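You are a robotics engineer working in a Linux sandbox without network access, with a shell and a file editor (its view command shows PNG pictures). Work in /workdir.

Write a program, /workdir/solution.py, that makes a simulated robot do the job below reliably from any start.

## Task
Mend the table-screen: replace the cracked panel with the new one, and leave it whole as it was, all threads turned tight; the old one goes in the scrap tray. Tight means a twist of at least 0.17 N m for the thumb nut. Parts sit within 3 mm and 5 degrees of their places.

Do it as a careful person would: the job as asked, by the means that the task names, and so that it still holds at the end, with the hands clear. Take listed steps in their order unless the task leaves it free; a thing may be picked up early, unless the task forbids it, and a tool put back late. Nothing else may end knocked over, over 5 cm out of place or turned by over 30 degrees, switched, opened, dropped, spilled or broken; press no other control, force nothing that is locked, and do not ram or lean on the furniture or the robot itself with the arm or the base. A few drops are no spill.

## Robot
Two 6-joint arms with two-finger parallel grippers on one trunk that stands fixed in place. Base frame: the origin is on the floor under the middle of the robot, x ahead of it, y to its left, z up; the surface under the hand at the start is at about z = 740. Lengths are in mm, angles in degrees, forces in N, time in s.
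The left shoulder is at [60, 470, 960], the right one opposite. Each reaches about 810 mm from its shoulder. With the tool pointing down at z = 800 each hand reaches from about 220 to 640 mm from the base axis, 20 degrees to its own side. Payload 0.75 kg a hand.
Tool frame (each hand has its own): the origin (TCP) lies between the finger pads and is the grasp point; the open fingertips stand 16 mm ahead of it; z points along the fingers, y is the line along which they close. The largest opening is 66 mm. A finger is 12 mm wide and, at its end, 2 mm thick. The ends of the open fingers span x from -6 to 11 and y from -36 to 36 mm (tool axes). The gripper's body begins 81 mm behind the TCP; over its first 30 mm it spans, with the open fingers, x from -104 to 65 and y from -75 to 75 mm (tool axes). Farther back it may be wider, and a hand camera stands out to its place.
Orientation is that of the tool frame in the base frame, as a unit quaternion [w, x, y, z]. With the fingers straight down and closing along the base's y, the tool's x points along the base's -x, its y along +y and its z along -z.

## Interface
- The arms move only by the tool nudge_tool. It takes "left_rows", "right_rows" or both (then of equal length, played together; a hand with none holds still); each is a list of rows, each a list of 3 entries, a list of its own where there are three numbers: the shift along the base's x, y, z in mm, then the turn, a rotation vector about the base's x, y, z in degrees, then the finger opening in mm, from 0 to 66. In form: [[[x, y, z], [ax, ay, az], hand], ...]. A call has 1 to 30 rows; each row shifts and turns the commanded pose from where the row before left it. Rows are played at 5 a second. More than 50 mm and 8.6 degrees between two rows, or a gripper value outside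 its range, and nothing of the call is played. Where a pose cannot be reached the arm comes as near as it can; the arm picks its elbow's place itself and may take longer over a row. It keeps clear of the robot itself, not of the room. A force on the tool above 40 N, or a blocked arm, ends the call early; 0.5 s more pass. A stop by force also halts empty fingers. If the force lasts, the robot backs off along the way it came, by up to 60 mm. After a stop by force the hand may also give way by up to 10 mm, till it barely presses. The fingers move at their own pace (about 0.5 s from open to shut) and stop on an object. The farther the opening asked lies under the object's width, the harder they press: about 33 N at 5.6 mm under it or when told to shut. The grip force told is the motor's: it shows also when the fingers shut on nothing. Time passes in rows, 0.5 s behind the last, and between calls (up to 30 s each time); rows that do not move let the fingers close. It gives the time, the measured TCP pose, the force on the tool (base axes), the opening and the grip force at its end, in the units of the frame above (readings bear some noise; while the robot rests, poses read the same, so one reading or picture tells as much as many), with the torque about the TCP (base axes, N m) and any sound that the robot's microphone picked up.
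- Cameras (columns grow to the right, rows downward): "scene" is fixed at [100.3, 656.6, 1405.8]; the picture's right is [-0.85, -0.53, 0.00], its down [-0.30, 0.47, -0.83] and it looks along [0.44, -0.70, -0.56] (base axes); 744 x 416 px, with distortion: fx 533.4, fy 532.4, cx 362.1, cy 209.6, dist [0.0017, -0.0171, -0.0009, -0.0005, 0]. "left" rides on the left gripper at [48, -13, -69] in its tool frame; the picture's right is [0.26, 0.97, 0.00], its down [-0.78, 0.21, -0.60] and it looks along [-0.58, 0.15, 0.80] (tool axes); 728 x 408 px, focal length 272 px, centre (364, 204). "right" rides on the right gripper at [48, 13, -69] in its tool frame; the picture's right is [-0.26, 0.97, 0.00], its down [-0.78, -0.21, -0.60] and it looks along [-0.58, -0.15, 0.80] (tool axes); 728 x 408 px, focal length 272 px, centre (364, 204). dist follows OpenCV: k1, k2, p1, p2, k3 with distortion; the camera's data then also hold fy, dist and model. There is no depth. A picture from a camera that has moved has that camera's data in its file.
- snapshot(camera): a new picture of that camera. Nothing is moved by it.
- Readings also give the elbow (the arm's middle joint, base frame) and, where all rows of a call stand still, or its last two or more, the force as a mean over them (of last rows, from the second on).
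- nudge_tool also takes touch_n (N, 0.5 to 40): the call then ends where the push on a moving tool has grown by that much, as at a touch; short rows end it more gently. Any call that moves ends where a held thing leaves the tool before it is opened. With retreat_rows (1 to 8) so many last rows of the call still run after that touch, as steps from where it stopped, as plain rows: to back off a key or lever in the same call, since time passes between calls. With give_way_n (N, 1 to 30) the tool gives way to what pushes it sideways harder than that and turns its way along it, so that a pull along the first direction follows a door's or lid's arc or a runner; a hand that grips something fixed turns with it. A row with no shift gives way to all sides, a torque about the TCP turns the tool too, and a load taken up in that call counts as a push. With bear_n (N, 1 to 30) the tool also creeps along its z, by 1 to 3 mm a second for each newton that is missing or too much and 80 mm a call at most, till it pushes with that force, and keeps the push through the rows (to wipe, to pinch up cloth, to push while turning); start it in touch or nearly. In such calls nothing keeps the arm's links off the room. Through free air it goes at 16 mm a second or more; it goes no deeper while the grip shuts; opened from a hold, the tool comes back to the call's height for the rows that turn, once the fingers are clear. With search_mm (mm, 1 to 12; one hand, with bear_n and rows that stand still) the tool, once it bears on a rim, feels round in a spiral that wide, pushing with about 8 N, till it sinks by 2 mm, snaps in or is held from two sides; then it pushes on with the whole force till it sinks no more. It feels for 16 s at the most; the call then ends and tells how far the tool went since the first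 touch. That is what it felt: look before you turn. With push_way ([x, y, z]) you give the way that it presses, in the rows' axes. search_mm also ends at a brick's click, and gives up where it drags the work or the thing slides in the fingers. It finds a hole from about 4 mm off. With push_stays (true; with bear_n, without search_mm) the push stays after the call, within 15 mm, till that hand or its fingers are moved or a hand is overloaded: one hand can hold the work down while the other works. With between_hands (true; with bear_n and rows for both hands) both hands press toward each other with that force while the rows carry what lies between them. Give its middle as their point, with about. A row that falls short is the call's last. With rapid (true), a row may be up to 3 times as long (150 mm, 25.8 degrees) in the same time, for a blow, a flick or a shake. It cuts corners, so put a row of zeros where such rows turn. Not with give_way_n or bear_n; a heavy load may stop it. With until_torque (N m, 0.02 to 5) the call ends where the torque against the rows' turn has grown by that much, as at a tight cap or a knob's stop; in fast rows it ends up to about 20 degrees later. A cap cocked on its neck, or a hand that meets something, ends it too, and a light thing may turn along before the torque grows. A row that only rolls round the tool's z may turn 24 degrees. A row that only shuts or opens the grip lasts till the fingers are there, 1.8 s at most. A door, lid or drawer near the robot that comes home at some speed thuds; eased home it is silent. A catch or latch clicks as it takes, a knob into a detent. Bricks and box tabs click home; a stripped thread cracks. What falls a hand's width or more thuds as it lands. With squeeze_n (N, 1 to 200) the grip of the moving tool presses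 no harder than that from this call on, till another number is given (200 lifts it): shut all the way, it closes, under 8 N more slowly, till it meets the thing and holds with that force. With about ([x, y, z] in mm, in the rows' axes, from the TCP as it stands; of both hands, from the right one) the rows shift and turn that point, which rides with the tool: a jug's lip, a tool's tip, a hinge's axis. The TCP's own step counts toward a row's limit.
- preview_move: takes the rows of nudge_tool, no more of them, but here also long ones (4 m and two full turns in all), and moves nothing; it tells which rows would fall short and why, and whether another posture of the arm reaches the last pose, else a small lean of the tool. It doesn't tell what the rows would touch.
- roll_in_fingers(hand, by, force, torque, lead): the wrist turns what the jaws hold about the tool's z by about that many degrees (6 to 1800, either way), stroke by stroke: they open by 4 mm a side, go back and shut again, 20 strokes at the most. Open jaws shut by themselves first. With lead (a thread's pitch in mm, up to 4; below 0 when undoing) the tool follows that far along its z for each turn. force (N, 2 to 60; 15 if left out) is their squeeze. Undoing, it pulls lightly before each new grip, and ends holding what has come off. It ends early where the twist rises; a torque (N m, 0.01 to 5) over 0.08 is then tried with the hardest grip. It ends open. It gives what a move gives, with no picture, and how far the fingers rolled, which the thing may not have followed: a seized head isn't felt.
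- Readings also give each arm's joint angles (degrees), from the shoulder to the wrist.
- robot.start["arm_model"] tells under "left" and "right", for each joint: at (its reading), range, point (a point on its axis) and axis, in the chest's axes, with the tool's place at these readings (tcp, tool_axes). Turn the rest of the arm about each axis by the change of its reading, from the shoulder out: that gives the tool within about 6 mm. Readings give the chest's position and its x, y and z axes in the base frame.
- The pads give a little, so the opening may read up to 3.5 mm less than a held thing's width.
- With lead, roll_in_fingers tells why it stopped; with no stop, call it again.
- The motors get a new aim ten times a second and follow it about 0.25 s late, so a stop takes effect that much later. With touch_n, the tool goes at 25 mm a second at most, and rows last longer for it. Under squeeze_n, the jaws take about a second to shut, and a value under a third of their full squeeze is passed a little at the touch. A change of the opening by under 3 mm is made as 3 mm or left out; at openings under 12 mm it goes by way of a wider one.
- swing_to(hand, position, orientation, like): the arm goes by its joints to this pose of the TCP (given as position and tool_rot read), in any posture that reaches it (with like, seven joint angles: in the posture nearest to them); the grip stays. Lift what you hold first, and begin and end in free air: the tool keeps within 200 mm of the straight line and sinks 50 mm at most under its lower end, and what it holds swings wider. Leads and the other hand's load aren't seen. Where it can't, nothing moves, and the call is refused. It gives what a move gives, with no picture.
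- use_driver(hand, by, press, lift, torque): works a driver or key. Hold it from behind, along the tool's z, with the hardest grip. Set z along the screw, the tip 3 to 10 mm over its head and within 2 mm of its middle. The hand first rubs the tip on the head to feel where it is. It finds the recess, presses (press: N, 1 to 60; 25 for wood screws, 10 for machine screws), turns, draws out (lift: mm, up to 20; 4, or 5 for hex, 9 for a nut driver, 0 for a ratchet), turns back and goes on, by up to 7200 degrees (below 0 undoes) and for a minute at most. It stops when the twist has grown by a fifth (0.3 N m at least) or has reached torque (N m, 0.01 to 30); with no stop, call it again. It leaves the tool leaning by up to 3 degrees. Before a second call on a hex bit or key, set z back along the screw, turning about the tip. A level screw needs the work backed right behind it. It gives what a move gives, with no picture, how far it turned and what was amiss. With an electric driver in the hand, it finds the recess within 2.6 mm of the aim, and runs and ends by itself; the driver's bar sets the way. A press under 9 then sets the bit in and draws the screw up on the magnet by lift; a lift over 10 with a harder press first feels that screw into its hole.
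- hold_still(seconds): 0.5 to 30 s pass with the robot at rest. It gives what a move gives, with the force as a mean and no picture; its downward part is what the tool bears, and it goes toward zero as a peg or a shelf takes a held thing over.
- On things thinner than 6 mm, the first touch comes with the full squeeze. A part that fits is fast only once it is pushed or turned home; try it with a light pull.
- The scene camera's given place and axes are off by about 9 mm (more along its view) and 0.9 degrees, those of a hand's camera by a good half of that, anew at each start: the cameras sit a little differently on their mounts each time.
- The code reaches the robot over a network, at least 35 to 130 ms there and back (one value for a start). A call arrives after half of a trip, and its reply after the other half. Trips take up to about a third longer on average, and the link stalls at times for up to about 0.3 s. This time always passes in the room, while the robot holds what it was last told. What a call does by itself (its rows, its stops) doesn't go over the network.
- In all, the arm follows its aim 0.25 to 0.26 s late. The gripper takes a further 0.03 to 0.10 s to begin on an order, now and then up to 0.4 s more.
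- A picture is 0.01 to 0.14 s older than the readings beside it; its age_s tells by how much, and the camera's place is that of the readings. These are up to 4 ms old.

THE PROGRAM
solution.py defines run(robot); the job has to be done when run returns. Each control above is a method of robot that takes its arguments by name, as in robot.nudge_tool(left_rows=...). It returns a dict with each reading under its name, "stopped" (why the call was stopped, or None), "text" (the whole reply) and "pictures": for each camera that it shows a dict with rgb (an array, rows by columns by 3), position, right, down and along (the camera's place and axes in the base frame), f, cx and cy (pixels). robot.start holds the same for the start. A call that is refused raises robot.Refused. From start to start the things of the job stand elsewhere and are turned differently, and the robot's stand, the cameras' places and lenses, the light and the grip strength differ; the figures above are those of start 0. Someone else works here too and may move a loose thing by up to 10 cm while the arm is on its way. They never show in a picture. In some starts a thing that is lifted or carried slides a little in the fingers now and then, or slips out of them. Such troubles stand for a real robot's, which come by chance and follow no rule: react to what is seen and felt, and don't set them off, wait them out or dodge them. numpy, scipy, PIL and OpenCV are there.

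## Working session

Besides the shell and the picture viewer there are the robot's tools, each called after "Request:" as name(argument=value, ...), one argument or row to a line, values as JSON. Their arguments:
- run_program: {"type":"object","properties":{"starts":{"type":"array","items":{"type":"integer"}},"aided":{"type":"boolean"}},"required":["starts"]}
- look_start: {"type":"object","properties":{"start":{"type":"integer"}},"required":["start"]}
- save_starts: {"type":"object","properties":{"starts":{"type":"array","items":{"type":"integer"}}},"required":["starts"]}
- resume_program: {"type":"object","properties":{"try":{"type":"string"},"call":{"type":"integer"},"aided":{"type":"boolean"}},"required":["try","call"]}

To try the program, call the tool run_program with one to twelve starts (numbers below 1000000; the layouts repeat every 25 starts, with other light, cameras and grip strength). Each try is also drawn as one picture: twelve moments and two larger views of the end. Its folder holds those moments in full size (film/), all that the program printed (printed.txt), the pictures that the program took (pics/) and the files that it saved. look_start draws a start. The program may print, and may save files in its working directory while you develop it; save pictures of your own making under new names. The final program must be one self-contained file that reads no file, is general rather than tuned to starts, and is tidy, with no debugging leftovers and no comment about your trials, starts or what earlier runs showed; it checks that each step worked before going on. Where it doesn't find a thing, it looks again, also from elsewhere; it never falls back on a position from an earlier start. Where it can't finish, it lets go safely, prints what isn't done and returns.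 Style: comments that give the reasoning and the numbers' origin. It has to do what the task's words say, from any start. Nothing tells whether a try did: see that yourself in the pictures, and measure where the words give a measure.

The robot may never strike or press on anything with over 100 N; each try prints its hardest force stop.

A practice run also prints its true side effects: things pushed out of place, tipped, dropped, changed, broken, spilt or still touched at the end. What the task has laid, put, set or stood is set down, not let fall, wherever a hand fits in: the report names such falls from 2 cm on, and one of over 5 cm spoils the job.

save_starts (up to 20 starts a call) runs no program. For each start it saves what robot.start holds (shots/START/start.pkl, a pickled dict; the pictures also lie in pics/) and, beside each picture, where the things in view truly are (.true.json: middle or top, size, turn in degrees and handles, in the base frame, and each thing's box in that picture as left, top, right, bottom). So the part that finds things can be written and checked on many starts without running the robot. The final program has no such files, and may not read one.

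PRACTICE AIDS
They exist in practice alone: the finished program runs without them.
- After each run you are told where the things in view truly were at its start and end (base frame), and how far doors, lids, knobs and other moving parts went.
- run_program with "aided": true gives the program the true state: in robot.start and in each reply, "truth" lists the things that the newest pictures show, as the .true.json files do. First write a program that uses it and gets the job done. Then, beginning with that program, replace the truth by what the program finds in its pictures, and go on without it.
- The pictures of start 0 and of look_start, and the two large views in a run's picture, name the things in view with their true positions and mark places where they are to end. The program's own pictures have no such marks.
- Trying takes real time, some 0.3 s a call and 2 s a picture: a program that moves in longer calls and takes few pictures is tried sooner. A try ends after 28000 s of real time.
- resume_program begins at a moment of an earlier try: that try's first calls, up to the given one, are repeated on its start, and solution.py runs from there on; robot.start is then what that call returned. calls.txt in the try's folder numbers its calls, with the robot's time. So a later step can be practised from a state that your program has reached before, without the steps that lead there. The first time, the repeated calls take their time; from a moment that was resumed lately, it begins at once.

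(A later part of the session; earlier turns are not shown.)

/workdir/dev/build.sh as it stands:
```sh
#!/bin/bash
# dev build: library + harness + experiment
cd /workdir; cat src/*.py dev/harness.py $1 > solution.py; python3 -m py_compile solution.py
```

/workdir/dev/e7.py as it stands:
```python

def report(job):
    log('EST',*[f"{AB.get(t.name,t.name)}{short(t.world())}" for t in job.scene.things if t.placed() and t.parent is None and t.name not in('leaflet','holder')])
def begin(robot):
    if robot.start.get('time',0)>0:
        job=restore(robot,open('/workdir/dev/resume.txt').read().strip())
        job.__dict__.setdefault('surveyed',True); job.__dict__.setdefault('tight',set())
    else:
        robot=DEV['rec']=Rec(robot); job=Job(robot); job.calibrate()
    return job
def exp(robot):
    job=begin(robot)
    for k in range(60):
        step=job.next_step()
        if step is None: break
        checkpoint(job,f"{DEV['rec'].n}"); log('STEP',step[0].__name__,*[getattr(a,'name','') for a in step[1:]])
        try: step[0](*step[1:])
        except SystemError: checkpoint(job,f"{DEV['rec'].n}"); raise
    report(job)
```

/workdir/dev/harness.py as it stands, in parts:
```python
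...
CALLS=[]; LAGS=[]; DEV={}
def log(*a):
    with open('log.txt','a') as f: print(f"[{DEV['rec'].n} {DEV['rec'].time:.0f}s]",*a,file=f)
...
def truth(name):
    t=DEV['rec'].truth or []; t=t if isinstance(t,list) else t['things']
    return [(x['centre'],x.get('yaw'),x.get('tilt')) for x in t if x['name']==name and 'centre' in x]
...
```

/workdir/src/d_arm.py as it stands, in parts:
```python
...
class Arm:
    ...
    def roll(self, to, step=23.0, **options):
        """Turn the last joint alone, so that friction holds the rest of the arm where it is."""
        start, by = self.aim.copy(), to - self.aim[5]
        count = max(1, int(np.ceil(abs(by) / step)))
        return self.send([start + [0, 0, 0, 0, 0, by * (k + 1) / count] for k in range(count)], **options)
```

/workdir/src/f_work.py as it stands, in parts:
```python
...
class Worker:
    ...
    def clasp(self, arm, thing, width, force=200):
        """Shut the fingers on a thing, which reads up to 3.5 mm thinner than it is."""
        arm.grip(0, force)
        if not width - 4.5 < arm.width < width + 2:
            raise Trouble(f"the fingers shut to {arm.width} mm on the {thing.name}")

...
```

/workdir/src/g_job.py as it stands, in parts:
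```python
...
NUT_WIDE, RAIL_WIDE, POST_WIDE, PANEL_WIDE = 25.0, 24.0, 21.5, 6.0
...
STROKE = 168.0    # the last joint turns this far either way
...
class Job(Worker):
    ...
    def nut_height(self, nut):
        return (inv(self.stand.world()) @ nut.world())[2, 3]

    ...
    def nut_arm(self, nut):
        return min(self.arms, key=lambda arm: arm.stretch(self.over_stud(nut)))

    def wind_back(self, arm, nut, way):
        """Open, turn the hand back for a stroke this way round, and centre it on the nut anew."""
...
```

View /tmp/g.png

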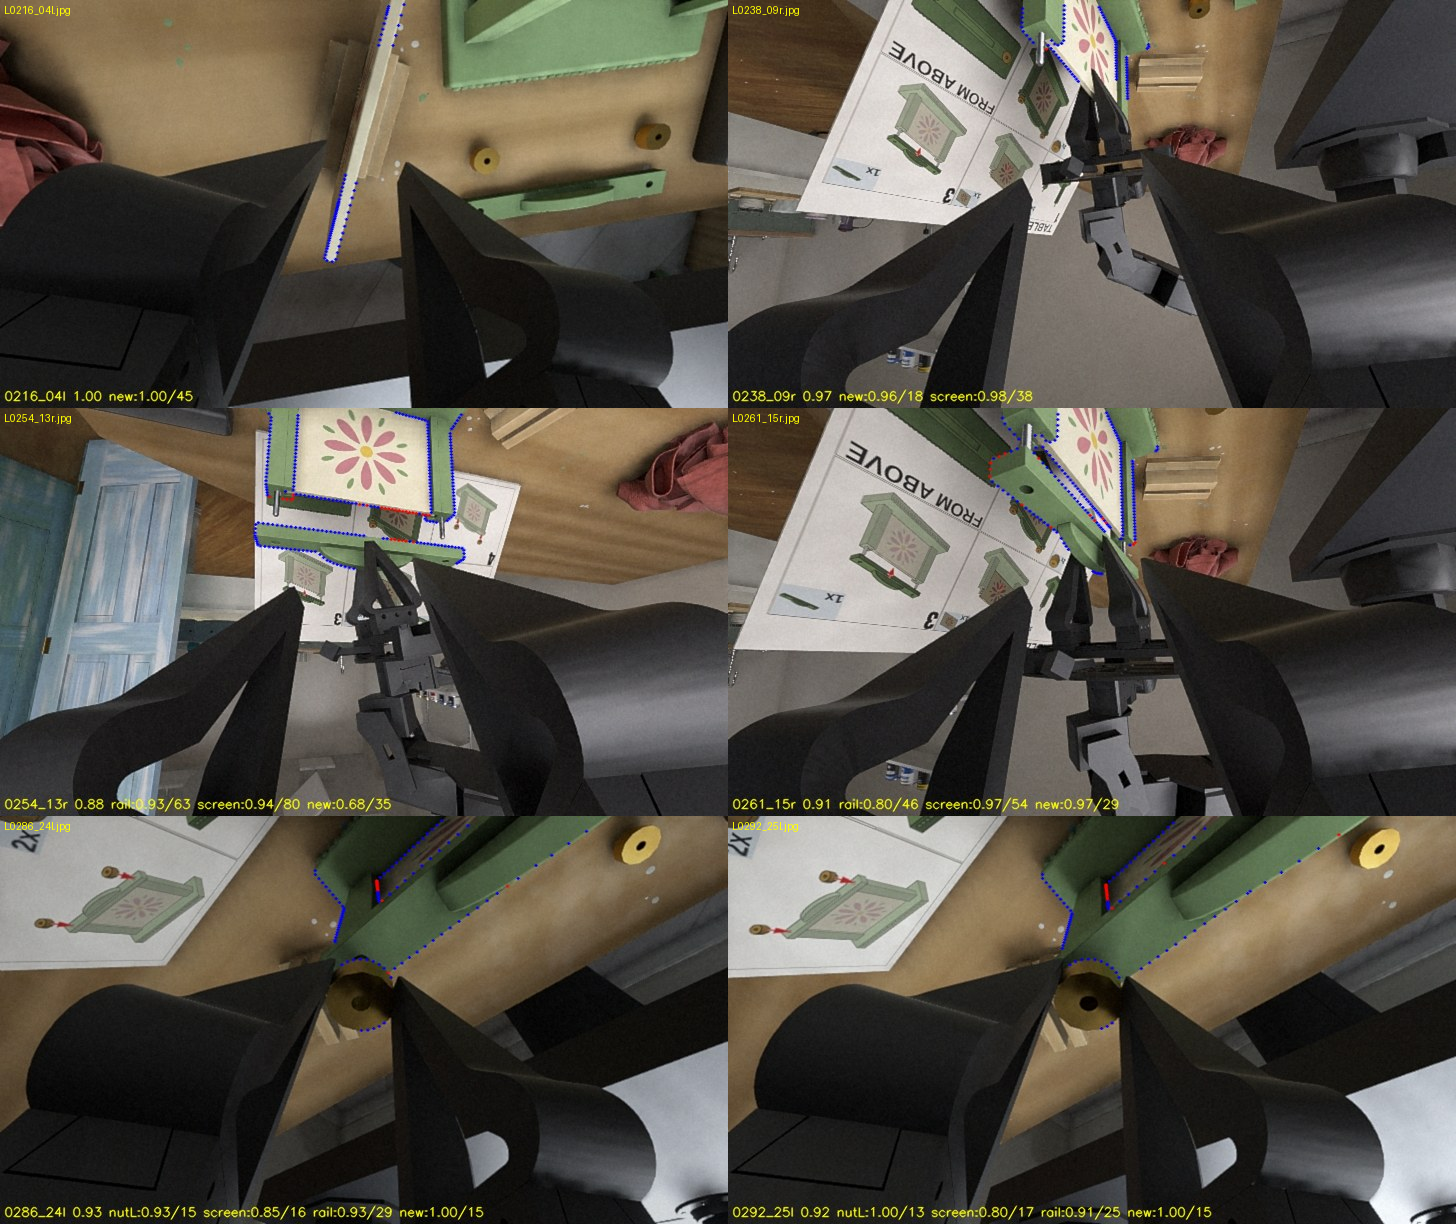

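```bash
cd /workdir; grep "stroke\|CHECK" runs/025_start0/log.txt | tail -8; echo /workdir/runs/025_start0/ck_331.pkl > dev/resume.txt; sed -n '/^def report/,/^def exp/p' dev/e7.py | head -n -1 > dev/common.py; cat dev/common.py > dev/e8.py; cat >> dev/e8.py <<'E'
def exp(robot):
    job=begin(robot); nut=job.nuts[0]; arm=job.nut_arm(nut); rec=DEV['rec']
    def st(tag):
        r=rec.last; log(tag,'q7 %.1f aim %.1f twist %.3f w %.1f'%(arm.q[5],arm.aim[5],arm.twist,arm.width),r[arm.name+'_wrist_force'],r['stopped'],CALLS[-1][4][:2],truth('thumb nut')[:1],truth('table screen stand'))
    for stroke in range(2):
        job.clasp(arm,nut,NUT_WIDE); st('clasp')
        s=arm.roll(arm.spin*STROKE,step=8,until_torque=0.08); st('run')
        if s: break
        job.wind_back(arm,nut,arm.spin); log('h',job.nut_height(nut))
    job.scene.robot.snapshot(camera=arm.name); st('snap')
    for k in range(24):
        arm.roll(arm.aim[5]+arm.spin*3)
        if k%4==3: job.scene.robot.snapshot(camera=arm.name)
        st('step')
        if abs(arm.twist)>0.4: break
    job.scene.robot.snapshot(camera=arm.name); st('snap')
E
dev/build.sh dev/e8.py
```

```text
[294 664s] CHECKPOINT 294
[298 670s] stroke 0 157.18 (432.2,30.6,739.3|0.2 0.1 -1.4)
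[305 684s] stroke 1 156.30 (432.3,31.5,739.2|0.2 0.1 -1.4)
[312 698s] stroke 2 155.49 (432.5,32.2,739.2|0.2 0.1 -1.5)
[318 710s] stroke 3 154.54 (432.4,32.4,739.1|0.2 0.1 -1.6)
[325 723s] stroke 4 153.83 (432.1,33.1,739.1|0.2 0.1 -1.4)
[331 735s] stroke 5 152.86 (432.1,33.6,739.0|0.2 0.1 -1.3)
[331 735s] CHECKPOINT 331
```

Request:
resume_program(
  try="runs/025_start0",
  call=331,
  aided=true,
)

```text
start 0: the program ran to its end; ended at 743 s after 3 calls; force stops 0; side effects: screen nut0 is still touched; picture: runs/026_start0/film.png
truly, at the start (base frame, mm): new panel middle [382.0, 222.0, 807.0], turned -23.0 degrees; crest rail middle [440.0, 45.0, 894.0], turned -90.0 degrees; thumb nut middle [440.0, 133.0, 899.0], turned -90.0 degrees; thumb nut middle [440.0, -43.0, 899.0], turned -90.0 degrees; cracked panel middle [440.0, 45.0, 819.0], turned -90.0 degrees; scrap tray top [397.0, -201.0, 744.0], turned -91.0 degrees; scrap tray middle [397.0, -201.0, 755.0], turned -91.0 degrees; table screen stand middle [440.0, 45.0, 822.0], turned -90.0 degrees; slotted holder middle [382.0, 222.0, 755.0], turned -23.0 degrees; table screen leaflet middle [614.0, 115.0, 873.0], turned -90.0 degrees
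truly, at the end (base frame, mm): new panel middle [435.0, 34.0, 819.0], turned -92.0 degrees; crest rail middle [436.0, 34.0, 894.0], turned -92.0 degrees; thumb nut middle [438.0, 123.0, 899.0], turned 158.0 degrees; thumb nut middle [324.0, -60.0, 747.0], turned 44.0 degrees; cracked panel middle [396.0, -179.0, 747.0], turned -1.0 degrees; scrap tray top [397.0, -201.0, 744.0], turned -91.0 degrees; table screen stand middle [436.0, 35.0, 822.0], turned -92.0 degrees; table screen leaflet middle [614.0, 115.0, 873.0], turned -90.0 degrees; slotted holder middle [381.0, 221.0, 755.0], turned -23.0 degrees; scrap tray middle [397.0, -201.0, 755.0], turned -91.0 degrees
CRASH KeyError('left_wrist_force')
```

```bash
cd /workdir; cut -c1-330 $(ls -d runs/*_start0 | tail -1)/log.txt
```

```text
[332 736s] clasp q7 168.0 aim 167.9 twist 0.009 w 23.4 [1.3, -0.7, -0.6] None [] [([435.0, 123.0, 900.0], -45.0, 0)] [([434.0, 35.0, 823.0], -91.0, 0)]
[333 743s] run q7 2.6 aim 2.6 twist 0.118 w 22.2 [4.0, -3.2, 4.5] stopped in row 22 (left hand): the torque grew by the amount asked; the commanded pose is now the measured one ['stopped in row 22 (left hand): the torque grew by the amount asked; the commanded pose is now the measured one'] [([438.0, 123.0, 899.0], 158.0, 0)] [(
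[334 743s] Traceback (most recent call last):
  File "solution.py", line 1932, in run
    try: exp(robot)
         ~~~^^^^^^^
  File "solution.py", line 1957, in exp
    job.scene.robot.snapshot(camera=arm.name); st('snap')
                                               ~~^^^^^^^^
  File "solution.py", line 1951, in st
    r=rec.last; log(tag,'q7 %.1f aim %.1f twist %.3f w %.1f'%(arm.q[5],arm.aim[5],arm.twist,arm.width),r[arm.name+'_wrist_force'],r['stopped'],CALLS[-1][4][:2],truth('thumb nut')[:1],truth('table screen stand'))
                                                                                                       ~^^^^^^^^^^^^^^^^^^^^^^^^^
KeyError: 'left_wrist_force'
```

```bash
cd /workdir; sed -i "/snapshot/d" dev/e8.py; sed -i "s/,r\['stopped'\],CALLS\[-1\]\[4\]\[:2\]/,CALLS[-1][4][:1]/" dev/e8.py; dev/build.sh dev/e8.py
```

```text
(no output)
```

Request:
resume_program(
  try="runs/025_start0",
  call=331,
  aided=true,
)

```text
start 0: the program ran to its end; ended at 762 s after 26 calls; force stops 0; side effects: screen stand was pushed out of place; screen nut0 is still touched; picture: runs/027_start0/film.png
truly, at the start (base frame, mm): new panel middle [382.0, 222.0, 807.0], turned -23.0 degrees; crest rail middle [440.0, 45.0, 894.0], turned -90.0 degrees; thumb nut middle [440.0, 133.0, 899.0], turned -90.0 degrees; thumb nut middle [440.0, -43.0, 899.0], turned -90.0 degrees; cracked panel middle [440.0, 45.0, 819.0], turned -90.0 degrees; scrap tray top [397.0, -201.0, 744.0], turned -91.0 degrees; scrap tray middle [397.0, -201.0, 755.0], turned -91.0 degrees; table screen stand middle [440.0, 45.0, 822.0], turned -90.0 degrees; slotted holder middle [382.0, 222.0, 755.0], turned -23.0 degrees; table screen leaflet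 middle [614.0, 115.0, 873.0], turned -90.0 degrees
truly, at the end (base frame, mm): new panel middle [364.0, 72.0, 819.0], turned -143.0 degrees; crest rail middle [365.0, 71.0, 894.0], turned -144.0 degrees; thumb nut middle [436.0, 124.0, 899.0], turned 94.0 degrees; thumb nut middle [324.0, -60.0, 747.0], turned 44.0 degrees; cracked panel middle [396.0, -179.0, 747.0], turned -1.0 degrees; scrap tray top [397.0, -201.0, 744.0], turned -91.0 degrees; table screen stand middle [365.0, 72.0, 823.0], turned -144.0 degrees; table screen leaflet middle [614.0, 115.0, 873.0], turned -90.0 degrees; slotted holder middle [381.0, 221.0, 755.0], turned -23.0 degrees; scrap tray middle [397.0, -201.0, 755.0], turned -91.0 degrees
```

```bash
cd /workdir; cut -c1-230 $(ls -d runs/*_start0 | tail -1)/log.txt
```

```text
[332 736s] clasp q7 168.0 aim 167.9 twist 0.010 w 23.4 [1.3, -0.7, -0.6] [] [([435.0, 123.0, 900.0], -45.0, 0)] [([434.0, 35.0, 823.0], -91.0, 0)]
[333 743s] run q7 2.9 aim 2.9 twist 0.110 w 22.2 [-4.4, 3.8, 0.4] ['stopped in row 22 (left hand): the torque grew by the amount asked; the commanded pose is now the measured one'] [([438.0, 123.0, 900.0], 159.0, 0)] [([436.0, 36.
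[334 744s] step q7 2.0 aim -0.1 twist -0.160 w 22.2 [1.2, -1.0, 0.5] [] [([438.0, 123.0, 900.0], 158.0, 0)] [([436.0, 36.0, 823.0], -92.0, 0)]
[335 745s] step q7 -0.8 aim -3.1 twist -0.175 w 22.2 [0.0, 0.0, 0.9] [] [([438.0, 124.0, 899.0], 156.0, 0)] [([436.0, 36.0, 823.0], -92.0, 0)]
[336 746s] step q7 -3.6 aim -6.1 twist -0.212 w 22.1 [0.7, -0.7, 0.3] [] [([439.0, 124.0, 899.0], 154.0, 0)] [([436.0, 36.0, 822.0], -92.0, 0)]
[337 746s] step q7 -6.7 aim -9.1 twist -0.257 w 22.1 [-1.4, 0.4, -0.1] [] [([439.0, 124.0, 899.0], 152.0, 0)] [([436.0, 36.0, 822.0], -92.0, 0)]
[338 747s] step q7 -9.4 aim -12.1 twist -0.245 w 22.1 [0.7, -1.4, 1.2] [] [([439.0, 124.0, 899.0], 150.0, 0)] [([436.0, 36.0, 822.0], -92.0, 0)]
[339 748s] step q7 -12.1 aim -15.1 twist -0.286 w 22.1 [0.1, 0.1, 0.0] [] [([439.0, 124.0, 899.0], 148.0, 0)] [([436.0, 36.0, 822.0], -92.0, 0)]
[340 749s] step q7 -15.5 aim -18.1 twist -0.217 w 22.1 [1.9, -2.0, 1.6] [] [([439.0, 124.0, 899.0], 145.0, 0)] [([432.0, 36.0, 822.0], -95.0, 0)]
[341 750s] step q7 -18.8 aim -21.1 twist -0.173 w 22.1 [-0.7, 0.7, -0.1] [] [([439.0, 124.0, 899.0], 142.0, 0)] [([428.0, 37.0, 822.0], -97.0, 0)]
[342 750s] step q7 -22.1 aim -24.1 twist -0.183 w 22.1 [-0.1, -1.3, 0.6] [] [([439.0, 124.0, 899.0], 139.0, 0)] [([423.0, 37.0, 822.0], -100.0, 0)]
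[343 751s] step q7 -25.1 aim -27.1 twist -0.131 w 22.1 [-1.4, 1.4, -0.3] [] [([439.0, 124.0, 899.0], 136.0, 0)] [([419.0, 39.0, 822.0], -103.0, 0)]
[344 752s] step q7 -28.5 aim -30.1 twist -0.129 w 22.1 [1.1, -0.5, 0.6] [] [([439.0, 124.0, 899.0], 133.0, 0)] [([415.0, 40.0, 822.0], -106.0, 0)]
[345 753s] step q7 -31.2 aim -33.1 twist -0.154 w 22.1 [2.1, -1.1, 1.2] [] [([439.0, 124.0, 899.0], 130.0, 0)] [([411.0, 41.0, 822.0], -108.0, 0)]
[346 753s] step q7 -34.7 aim -36.1 twist -0.150 w 22.1 [-6.3, 5.1, -0.1] [] [([438.0, 125.0, 899.0], 127.0, 0)] [([405.0, 43.0, 823.0], -112.0, 0)]
[347 754s] step q7 -37.6 aim -39.1 twist -0.171 w 22.1 [-3.2, 1.8, -0.1] [] [([438.0, 125.0, 899.0], 124.0, 0)] [([402.0, 45.0, 822.0], -114.0, 0)]
[348 755s] step q7 -40.5 aim -42.1 twist -0.123 w 22.1 [-4.7, 4.7, 0.3] [] [([438.0, 125.0, 899.0], 121.0, 0)] [([398.0, 47.0, 823.0], -117.0, 0)]
[349 756s] step q7 -43.4 aim -45.1 twist -0.150 w 22.1 [-5.9, 4.6, 0.2] [] [([438.0, 125.0, 899.0], 118.0, 0)] [([394.0, 49.0, 823.0], -120.0, 0)]
[350 756s] step q7 -47.0 aim -48.1 twist -0.094 w 22.2 [-7.3, 7.4, 0.2] [] [([437.0, 125.0, 900.0], 115.0, 0)] [([389.0, 51.0, 823.0], -123.0, 0)]
[351 757s] step q7 -49.5 aim -51.1 twist -0.192 w 22.2 [-3.2, 3.2, 0.3] [] [([437.0, 125.0, 899.0], 112.0, 0)] [([386.0, 54.0, 823.0], -126.0, 0)]
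[352 758s] step q7 -52.6 aim -54.1 twist -0.114 w 22.2 [-7.3, 5.9, 0.1] [] [([437.0, 125.0, 899.0], 109.0, 0)] [([382.0, 56.0, 823.0], -129.0, 0)]
[353 759s] step q7 -55.4 aim -57.1 twist -0.141 w 22.2 [-7.4, 6.6, 0.7] [] [([437.0, 125.0, 899.0], 107.0, 0)] [([379.0, 59.0, 822.0], -131.0, 0)]
[354 760s] step q7 -59.2 aim -60.1 twist -0.085 w 22.2 [-7.7, 6.8, -0.4] [] [([436.0, 125.0, 900.0], 103.0, 0)] [([374.0, 63.0, 823.0], -135.0, 0)]
[355 760s] step q7 -61.4 aim -63.1 twist -0.166 w 22.2 [-6.4, 7.5, -0.8] [] [([436.0, 125.0, 900.0], 100.0, 0)] [([371.0, 65.0, 823.0], -137.0, 0)]
[356 761s] step q7 -64.6 aim -66.1 twist -0.127 w 22.2 [-3.8, 3.8, 0.6] [] [([436.0, 125.0, 900.0], 97.0, 0)] [([369.0, 69.0, 823.0], -140.0, 0)]
[357 762s] step q7 -67.7 aim -69.1 twist -0.140 w 22.2 [-7.3, 6.0, 0.1] [] [([436.0, 124.0, 899.0], 94.0, 0)] [([365.0, 72.0, 823.0], -144.0, 0)]
```

```bash
cd /workdir && wc -l src/*.py dev/*.py && cat src/a_base.py src/b_shapes.py
```

```text
    80 src/a_base.py
   149 src/b_shapes.py
   228 src/c_camera.py
   281 src/d_arm.py
   327 src/e_scene.py
   254 src/f_work.py
   549 src/g_job.py
    27 dev/arm.py
    31 dev/ba.py
    23 dev/col.py
     9 dev/common.py
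    11 dev/crop.py
    30 dev/e1.py
    14 dev/e2.py
    13 dev/e3.py
    20 dev/e4.py
    12 dev/e5.py
    17 dev/e6.py
    19 dev/e7.py
    22 dev/e8.py
    29 dev/findtest.py
   104 dev/fing.py
    32 dev/fric.py
    20 dev/fric2.py
    10 dev/grid.py
    70 dev/harness.py
    12 dev/lags.py
    14 dev/lay.py
     9 dev/lib.py
     8 dev/mont.py
    10 dev/paints.py
    29 dev/plantest.py
    23 dev/roll.py
     9 dev/showfit.py
    53 dev/stand.py
    39 dev/stats.py
    20 dev/t1.py
    30 dev/top.py
    87 dev/v0.py
    53 dev/xlib.py
  2777 total
from contextlib import suppress
from functools import lru_cache
from itertools import product

import cv2
import numpy as np
from scipy.ndimage import map_coordinates
from scipy.spatial.transform import Rotation

# Lengths are in mm and angles in degrees. A pose is a 4 x 4 matrix. A twist is a small change
# of pose: three turns, then three shifts.
RAD = np.pi / 180
UP = np.array([0.0, 0.0, 1.0])
DOWN = np.diag([-1.0, 1.0, -1.0])  # fingers straight down, closing along the base's y
inv = np.linalg.inv
norm = np.linalg.norm


class Trouble(Exception):
    """A step that did not work; the text says what was seen or felt."""


def turn(vector):
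    return Rotation.from_rotvec(vector, degrees=True).as_matrix()


def turn_of(matrix):
    return Rotation.from_matrix(matrix).as_rotvec(degrees=True)


def pose(place=(0, 0, 0), axes=None):
    out = np.eye(4)
    out[:3, 3] = place
    if axes is not None:
        out[:3, :3] = axes
    return out


def upright(x, y, z, yaw):
    return pose((x, y, z), turn(UP * yaw))


def yaw_of(frame):
    return np.degrees(np.arctan2(frame[1, 0], frame[0, 0]))


def tilt_of(frame):
    return np.degrees(np.arccos(min(1.0, abs(frame[2, 2]))))


def shifted(frame, by):
    return pose(by) @ frame


def apply(frame, points):
    return np.asarray(points, float) @ frame[:3, :3].T + frame[:3, 3]


def between(start, end):
    """The twist from one pose to another, in base axes, about the poses' own origin."""
    return np.r_[turn_of(end[:3, :3] @ start[:3, :3].T), end[:3, 3] - start[:3, 3]]


def twisted(frame, twist):
    """The pose after a twist that is given in its own axes."""
    return frame @ pose(twist[3:], turn(twist[:3]))


def carry(frame):
    """The matrix that restates a twist in the frame's own axes as one of its parent frame."""
    out = np.zeros((6, 6))
    out[:3, :3] = out[3:, 3:] = frame[:3, :3]
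    out[3:, :3] = np.cross(frame[:3, 3], frame[:3, :3].T).T * RAD
    return out


def wrap(angle, period=360.0):
    return (angle + period / 2) % period - period / 2


# ---------------------------------------------------------------------------------------------
# Shapes. Each thing is a few convex prisms, sized from close pictures of it.
# ---------------------------------------------------------------------------------------------
NOTHING, GREEN, CREAM, BRASS, BLACK, WOOD, OTHER = range(7)

TABLE = 740.0
TABLE_FRONT = 210.0  # the robot's own stand reaches about this far
STUD_Y = 88.0       # the studs stand this far either side of the screen's middle
BASE_TOP = 20.0     # heights above the table: the foot of the panel,
POST_TOP = 140.0    # the posts' ends, on which the rail lies,
RAIL_TOP = 152.0    # the rail's top, on which the nuts bear,
STUD_TOP = 165.0    # and the tips of the studs
NUT_HIGH = 15.0
PANEL_HALF, PANEL_HIGH = 80.5, 118.0
HOLDER_FLOOR = 8.0  # the new panel stands this high in its holder
TRAY_FLOOR, TRAY_RIM = 4.0, 30.0


class Prism:
    """A convex outline drawn out along one axis, with sample points on its edges and faces."""

    def __init__(self, outline, span, paint, axis=2, trust=1.0):
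        outline = np.asarray(outline, float)
        following = np.roll(outline, -1, 0)
        if np.sum(outline[:, 0] * following[:, 1] - outline[:, 1] * following[:, 0]) < 0:
            outline = outline[::-1]
        n = len(outline)
        side = np.roll(outline, -1, 0) - outline
        outward = np.c_[side[:, 1], -side[:, 0]] / norm(side, axis=1)[:, None]
        low, high = sorted(span)
        self.corners = np.roll(np.r_[np.c_[outline, np.full(n, low)],
                                     np.c_[outline, np.full(n, high)]], axis + 1, 1)
        self.normals = np.roll(np.r_[np.c_[outward, np.zeros(n)], [[0, 0, -1], [0, 0, 1]]],
                               axis + 1, 1)
        self.levels = np.r_[(outward * outline).sum(1), -low, high]
        self.paint, self.trust = paint, trust
        self.middle = self.corners.mean(0)
        self.radius = norm(self.corners - self.middle, axis=1).max()
        # An edge is two corners and the two faces that meet in it; it gets a point every 4 mm.
        i = np.arange(n)
        j = (i + 1) % n
        edges = np.r_[np.c_[i, j, i, np.full(n, n)], np.c_[i + n, j + n, i, np.full(n, n + 1)],
                      np.c_[j, j + n, i, j]]
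        points, steps, faces = [], [], []
        for a, b, *pair in edges:
            along = self.corners[b] - self.corners[a]
            count = max(1, round(norm(along) / 4))
            points += [self.corners[a] + along * (k + 0.5) / count for k in range(count)]
            steps += [along / count] * count
            faces += [pair] * count
        self.points, self.steps, self.faces = np.array(points), np.array(steps), np.array(faces)

    def patches(self, random):
        """Random points on the faces, about one to 150 mm2, and their normals times their areas."""
        n = len(self.corners) // 2
        i = np.arange(n)
        j = (i + 1) % n
        triangles = np.r_[np.c_[i, j, j + n, i], np.c_[i, i + n, j + n, i],
                          np.c_[0 * i, i, j, 0 * i + n], np.c_[0 * i + n, i + n, j + n, 0 * i + n + 1]]
        corners = self.corners[triangles[:, :3]]
        areas = norm(np.cross(corners[:, 1] - corners[:, 0], corners[:, 2] - corners[:, 0]), axis=1) / 2
        count = int(np.clip(areas.sum() / 150, 40, 250))
        pick = np.searchsorted(np.cumsum(areas), (np.arange(count) + 0.5) / count * areas.sum())
        points = np.einsum("nk,nkd->nd", random.dirichlet([1, 1, 1], count), corners[pick])
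        return points, self.normals[triangles[pick, 3]] * areas.sum() / count

    def gap(self, points):
        """How far points (in the prism's frame) lie outside; never more than the true gap."""
        return (points @ self.normals.T - self.levels).max(-1)


def box(x, y, z, paint, trust=1.0):
    return Prism([(x[0], y[0]), (x[1], y[0]), (x[1], y[1]), (x[0], y[1])], z, paint, 2, trust)


def disc(y, radius, z, paint, trust=1.0, sides=32):
    angle = np.arange(sides) * 2 * np.pi / sides
    return Prism(np.c_[radius * np.cos(angle), y + radius * np.sin(angle)], z, paint, 2, trust)


def stand_shape():
    # The base's edges are rounded and its long sides are beaded, so its outline counts less.
    parts = [box((-40.1, 40.1), (-108.9, 108.9), (3, 17), GREEN, 0.4),
             box((-37, 37), (-106, 106), (0, BASE_TOP), GREEN, 0),
             box((-42, 42), (-105, 105), (7, 13), OTHER, 0)]
    height = (BASE_TOP, POST_TOP)
    for side in (1, -1):
        cheek = (side * 73.3, side * 81.5)
        parts += [box((-10.7, 10.7), (side * 81.5, side * 97.7), height, GREEN),
                  box((-10.7, -3.6), cheek, height, GREEN), box((3.6, 10.7), cheek, height, GREEN),
                  disc(side * STUD_Y, 3, (POST_TOP, STUD_TOP), OTHER, 0, 8)]
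    return parts


def rail_shape():
    angle = np.linspace(0, np.pi, 17)
    crest = np.c_[48 * np.cos(angle), 12 + 16.8 * np.sin(angle)]
    return [box((-11.8, 11.8), (-103.8, 103.8), (0.1, 11.9), GREEN),
            Prism(crest, (-5.2, 5.2), GREEN, 0, 0.4)]


def nut_shape():
    # The twelve-sided head, 25 mm over its corners, is taken as round; a collar lies under it.
    return [disc(0, 12.2, (4.5, NUT_HIGH), BRASS), disc(0, 7.9, (0, 4.5), BRASS, 0.5, 16)]


def panel_shape():
    return [box((-3, 3), (-PANEL_HALF, PANEL_HALF), (0, PANEL_HIGH), CREAM)]


def holder_shape():
    """The slotted holder, in the frame of the panel that stands in it."""
    return [box((-35, 35), (-50, 50), (-HOLDER_FLOOR, 0), OTHER, 0),
            box((-20, 20), (-50, 50), (0, 30 - HOLDER_FLOOR), OTHER, 0)]


def tray_shape():
    """220 x 170 mm, long side along x, with rounded corners."""
    outline = [(sx * x, sy * y) for sx, sy, order in ((1, 1, 1), (-1, 1, -1), (-1, -1, 1), (1, -1, -1))
               for x, y in ((110, 74), (107, 82), (99, 85))[::order]]
    walls = [box((-98, 98), (side * 81, side * 84.5), (1, TRAY_RIM - 0.5), BLACK, 0) for side in (1, -1)]
    walls += [box((side * 106, side * 109.5), (-73, 73), (1, TRAY_RIM - 0.5), BLACK, 0) for side in (1, -1)]
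    return [Prism(outline, (0, TRAY_RIM), BLACK, 2, 0.3)] + walls


def leaflet_shape():
    """The room that is left to the leaflet, which leans back behind the screen (screen's frame)."""
    return [Prism([(0, 52), (280, 200), (280, 260), (0, 260)], (-150, 330), NOTHING, 1, 0)]


PLATFORM = box((0, 160), (-400, 400), (780, 880), OTHER, 0)  # the front of what bears the arms


@lru_cache
def gripper_shape(opening):
    """The fingers, the camera, the body and the wrist of a gripper, in its tool frame."""
    parts = [box((-104, 65), (-75, 75), (-111, -81), OTHER, 0),
             box((-104, 80), (-80, 80), (-150, -111), OTHER, 0),
             box((-50, 50), (-50, 50), (-240, -150), OTHER, 0),
             box((30, 75), (-40, 40), (-81, -58), OTHER, 0)]
    for side in (1, -1):
        inner = side * opening / 2
        parts += [Prism([(16, -2), (16, 9), (0, 12), (0, -8)], (inner, inner + side * 9), OTHER, 1, 0),
                  Prism([(0, -8), (0, 12), (-27, 18), (-27, -17)], (inner, inner + side * 21), OTHER, 1, 0),
                  Prism([(-27, -17), (-27, 18), (-42, 24), (-81, 24), (-81, -35)],
                        (inner + side * 3, inner + side * 45), OTHER, 1, 0)]
    return parts
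```

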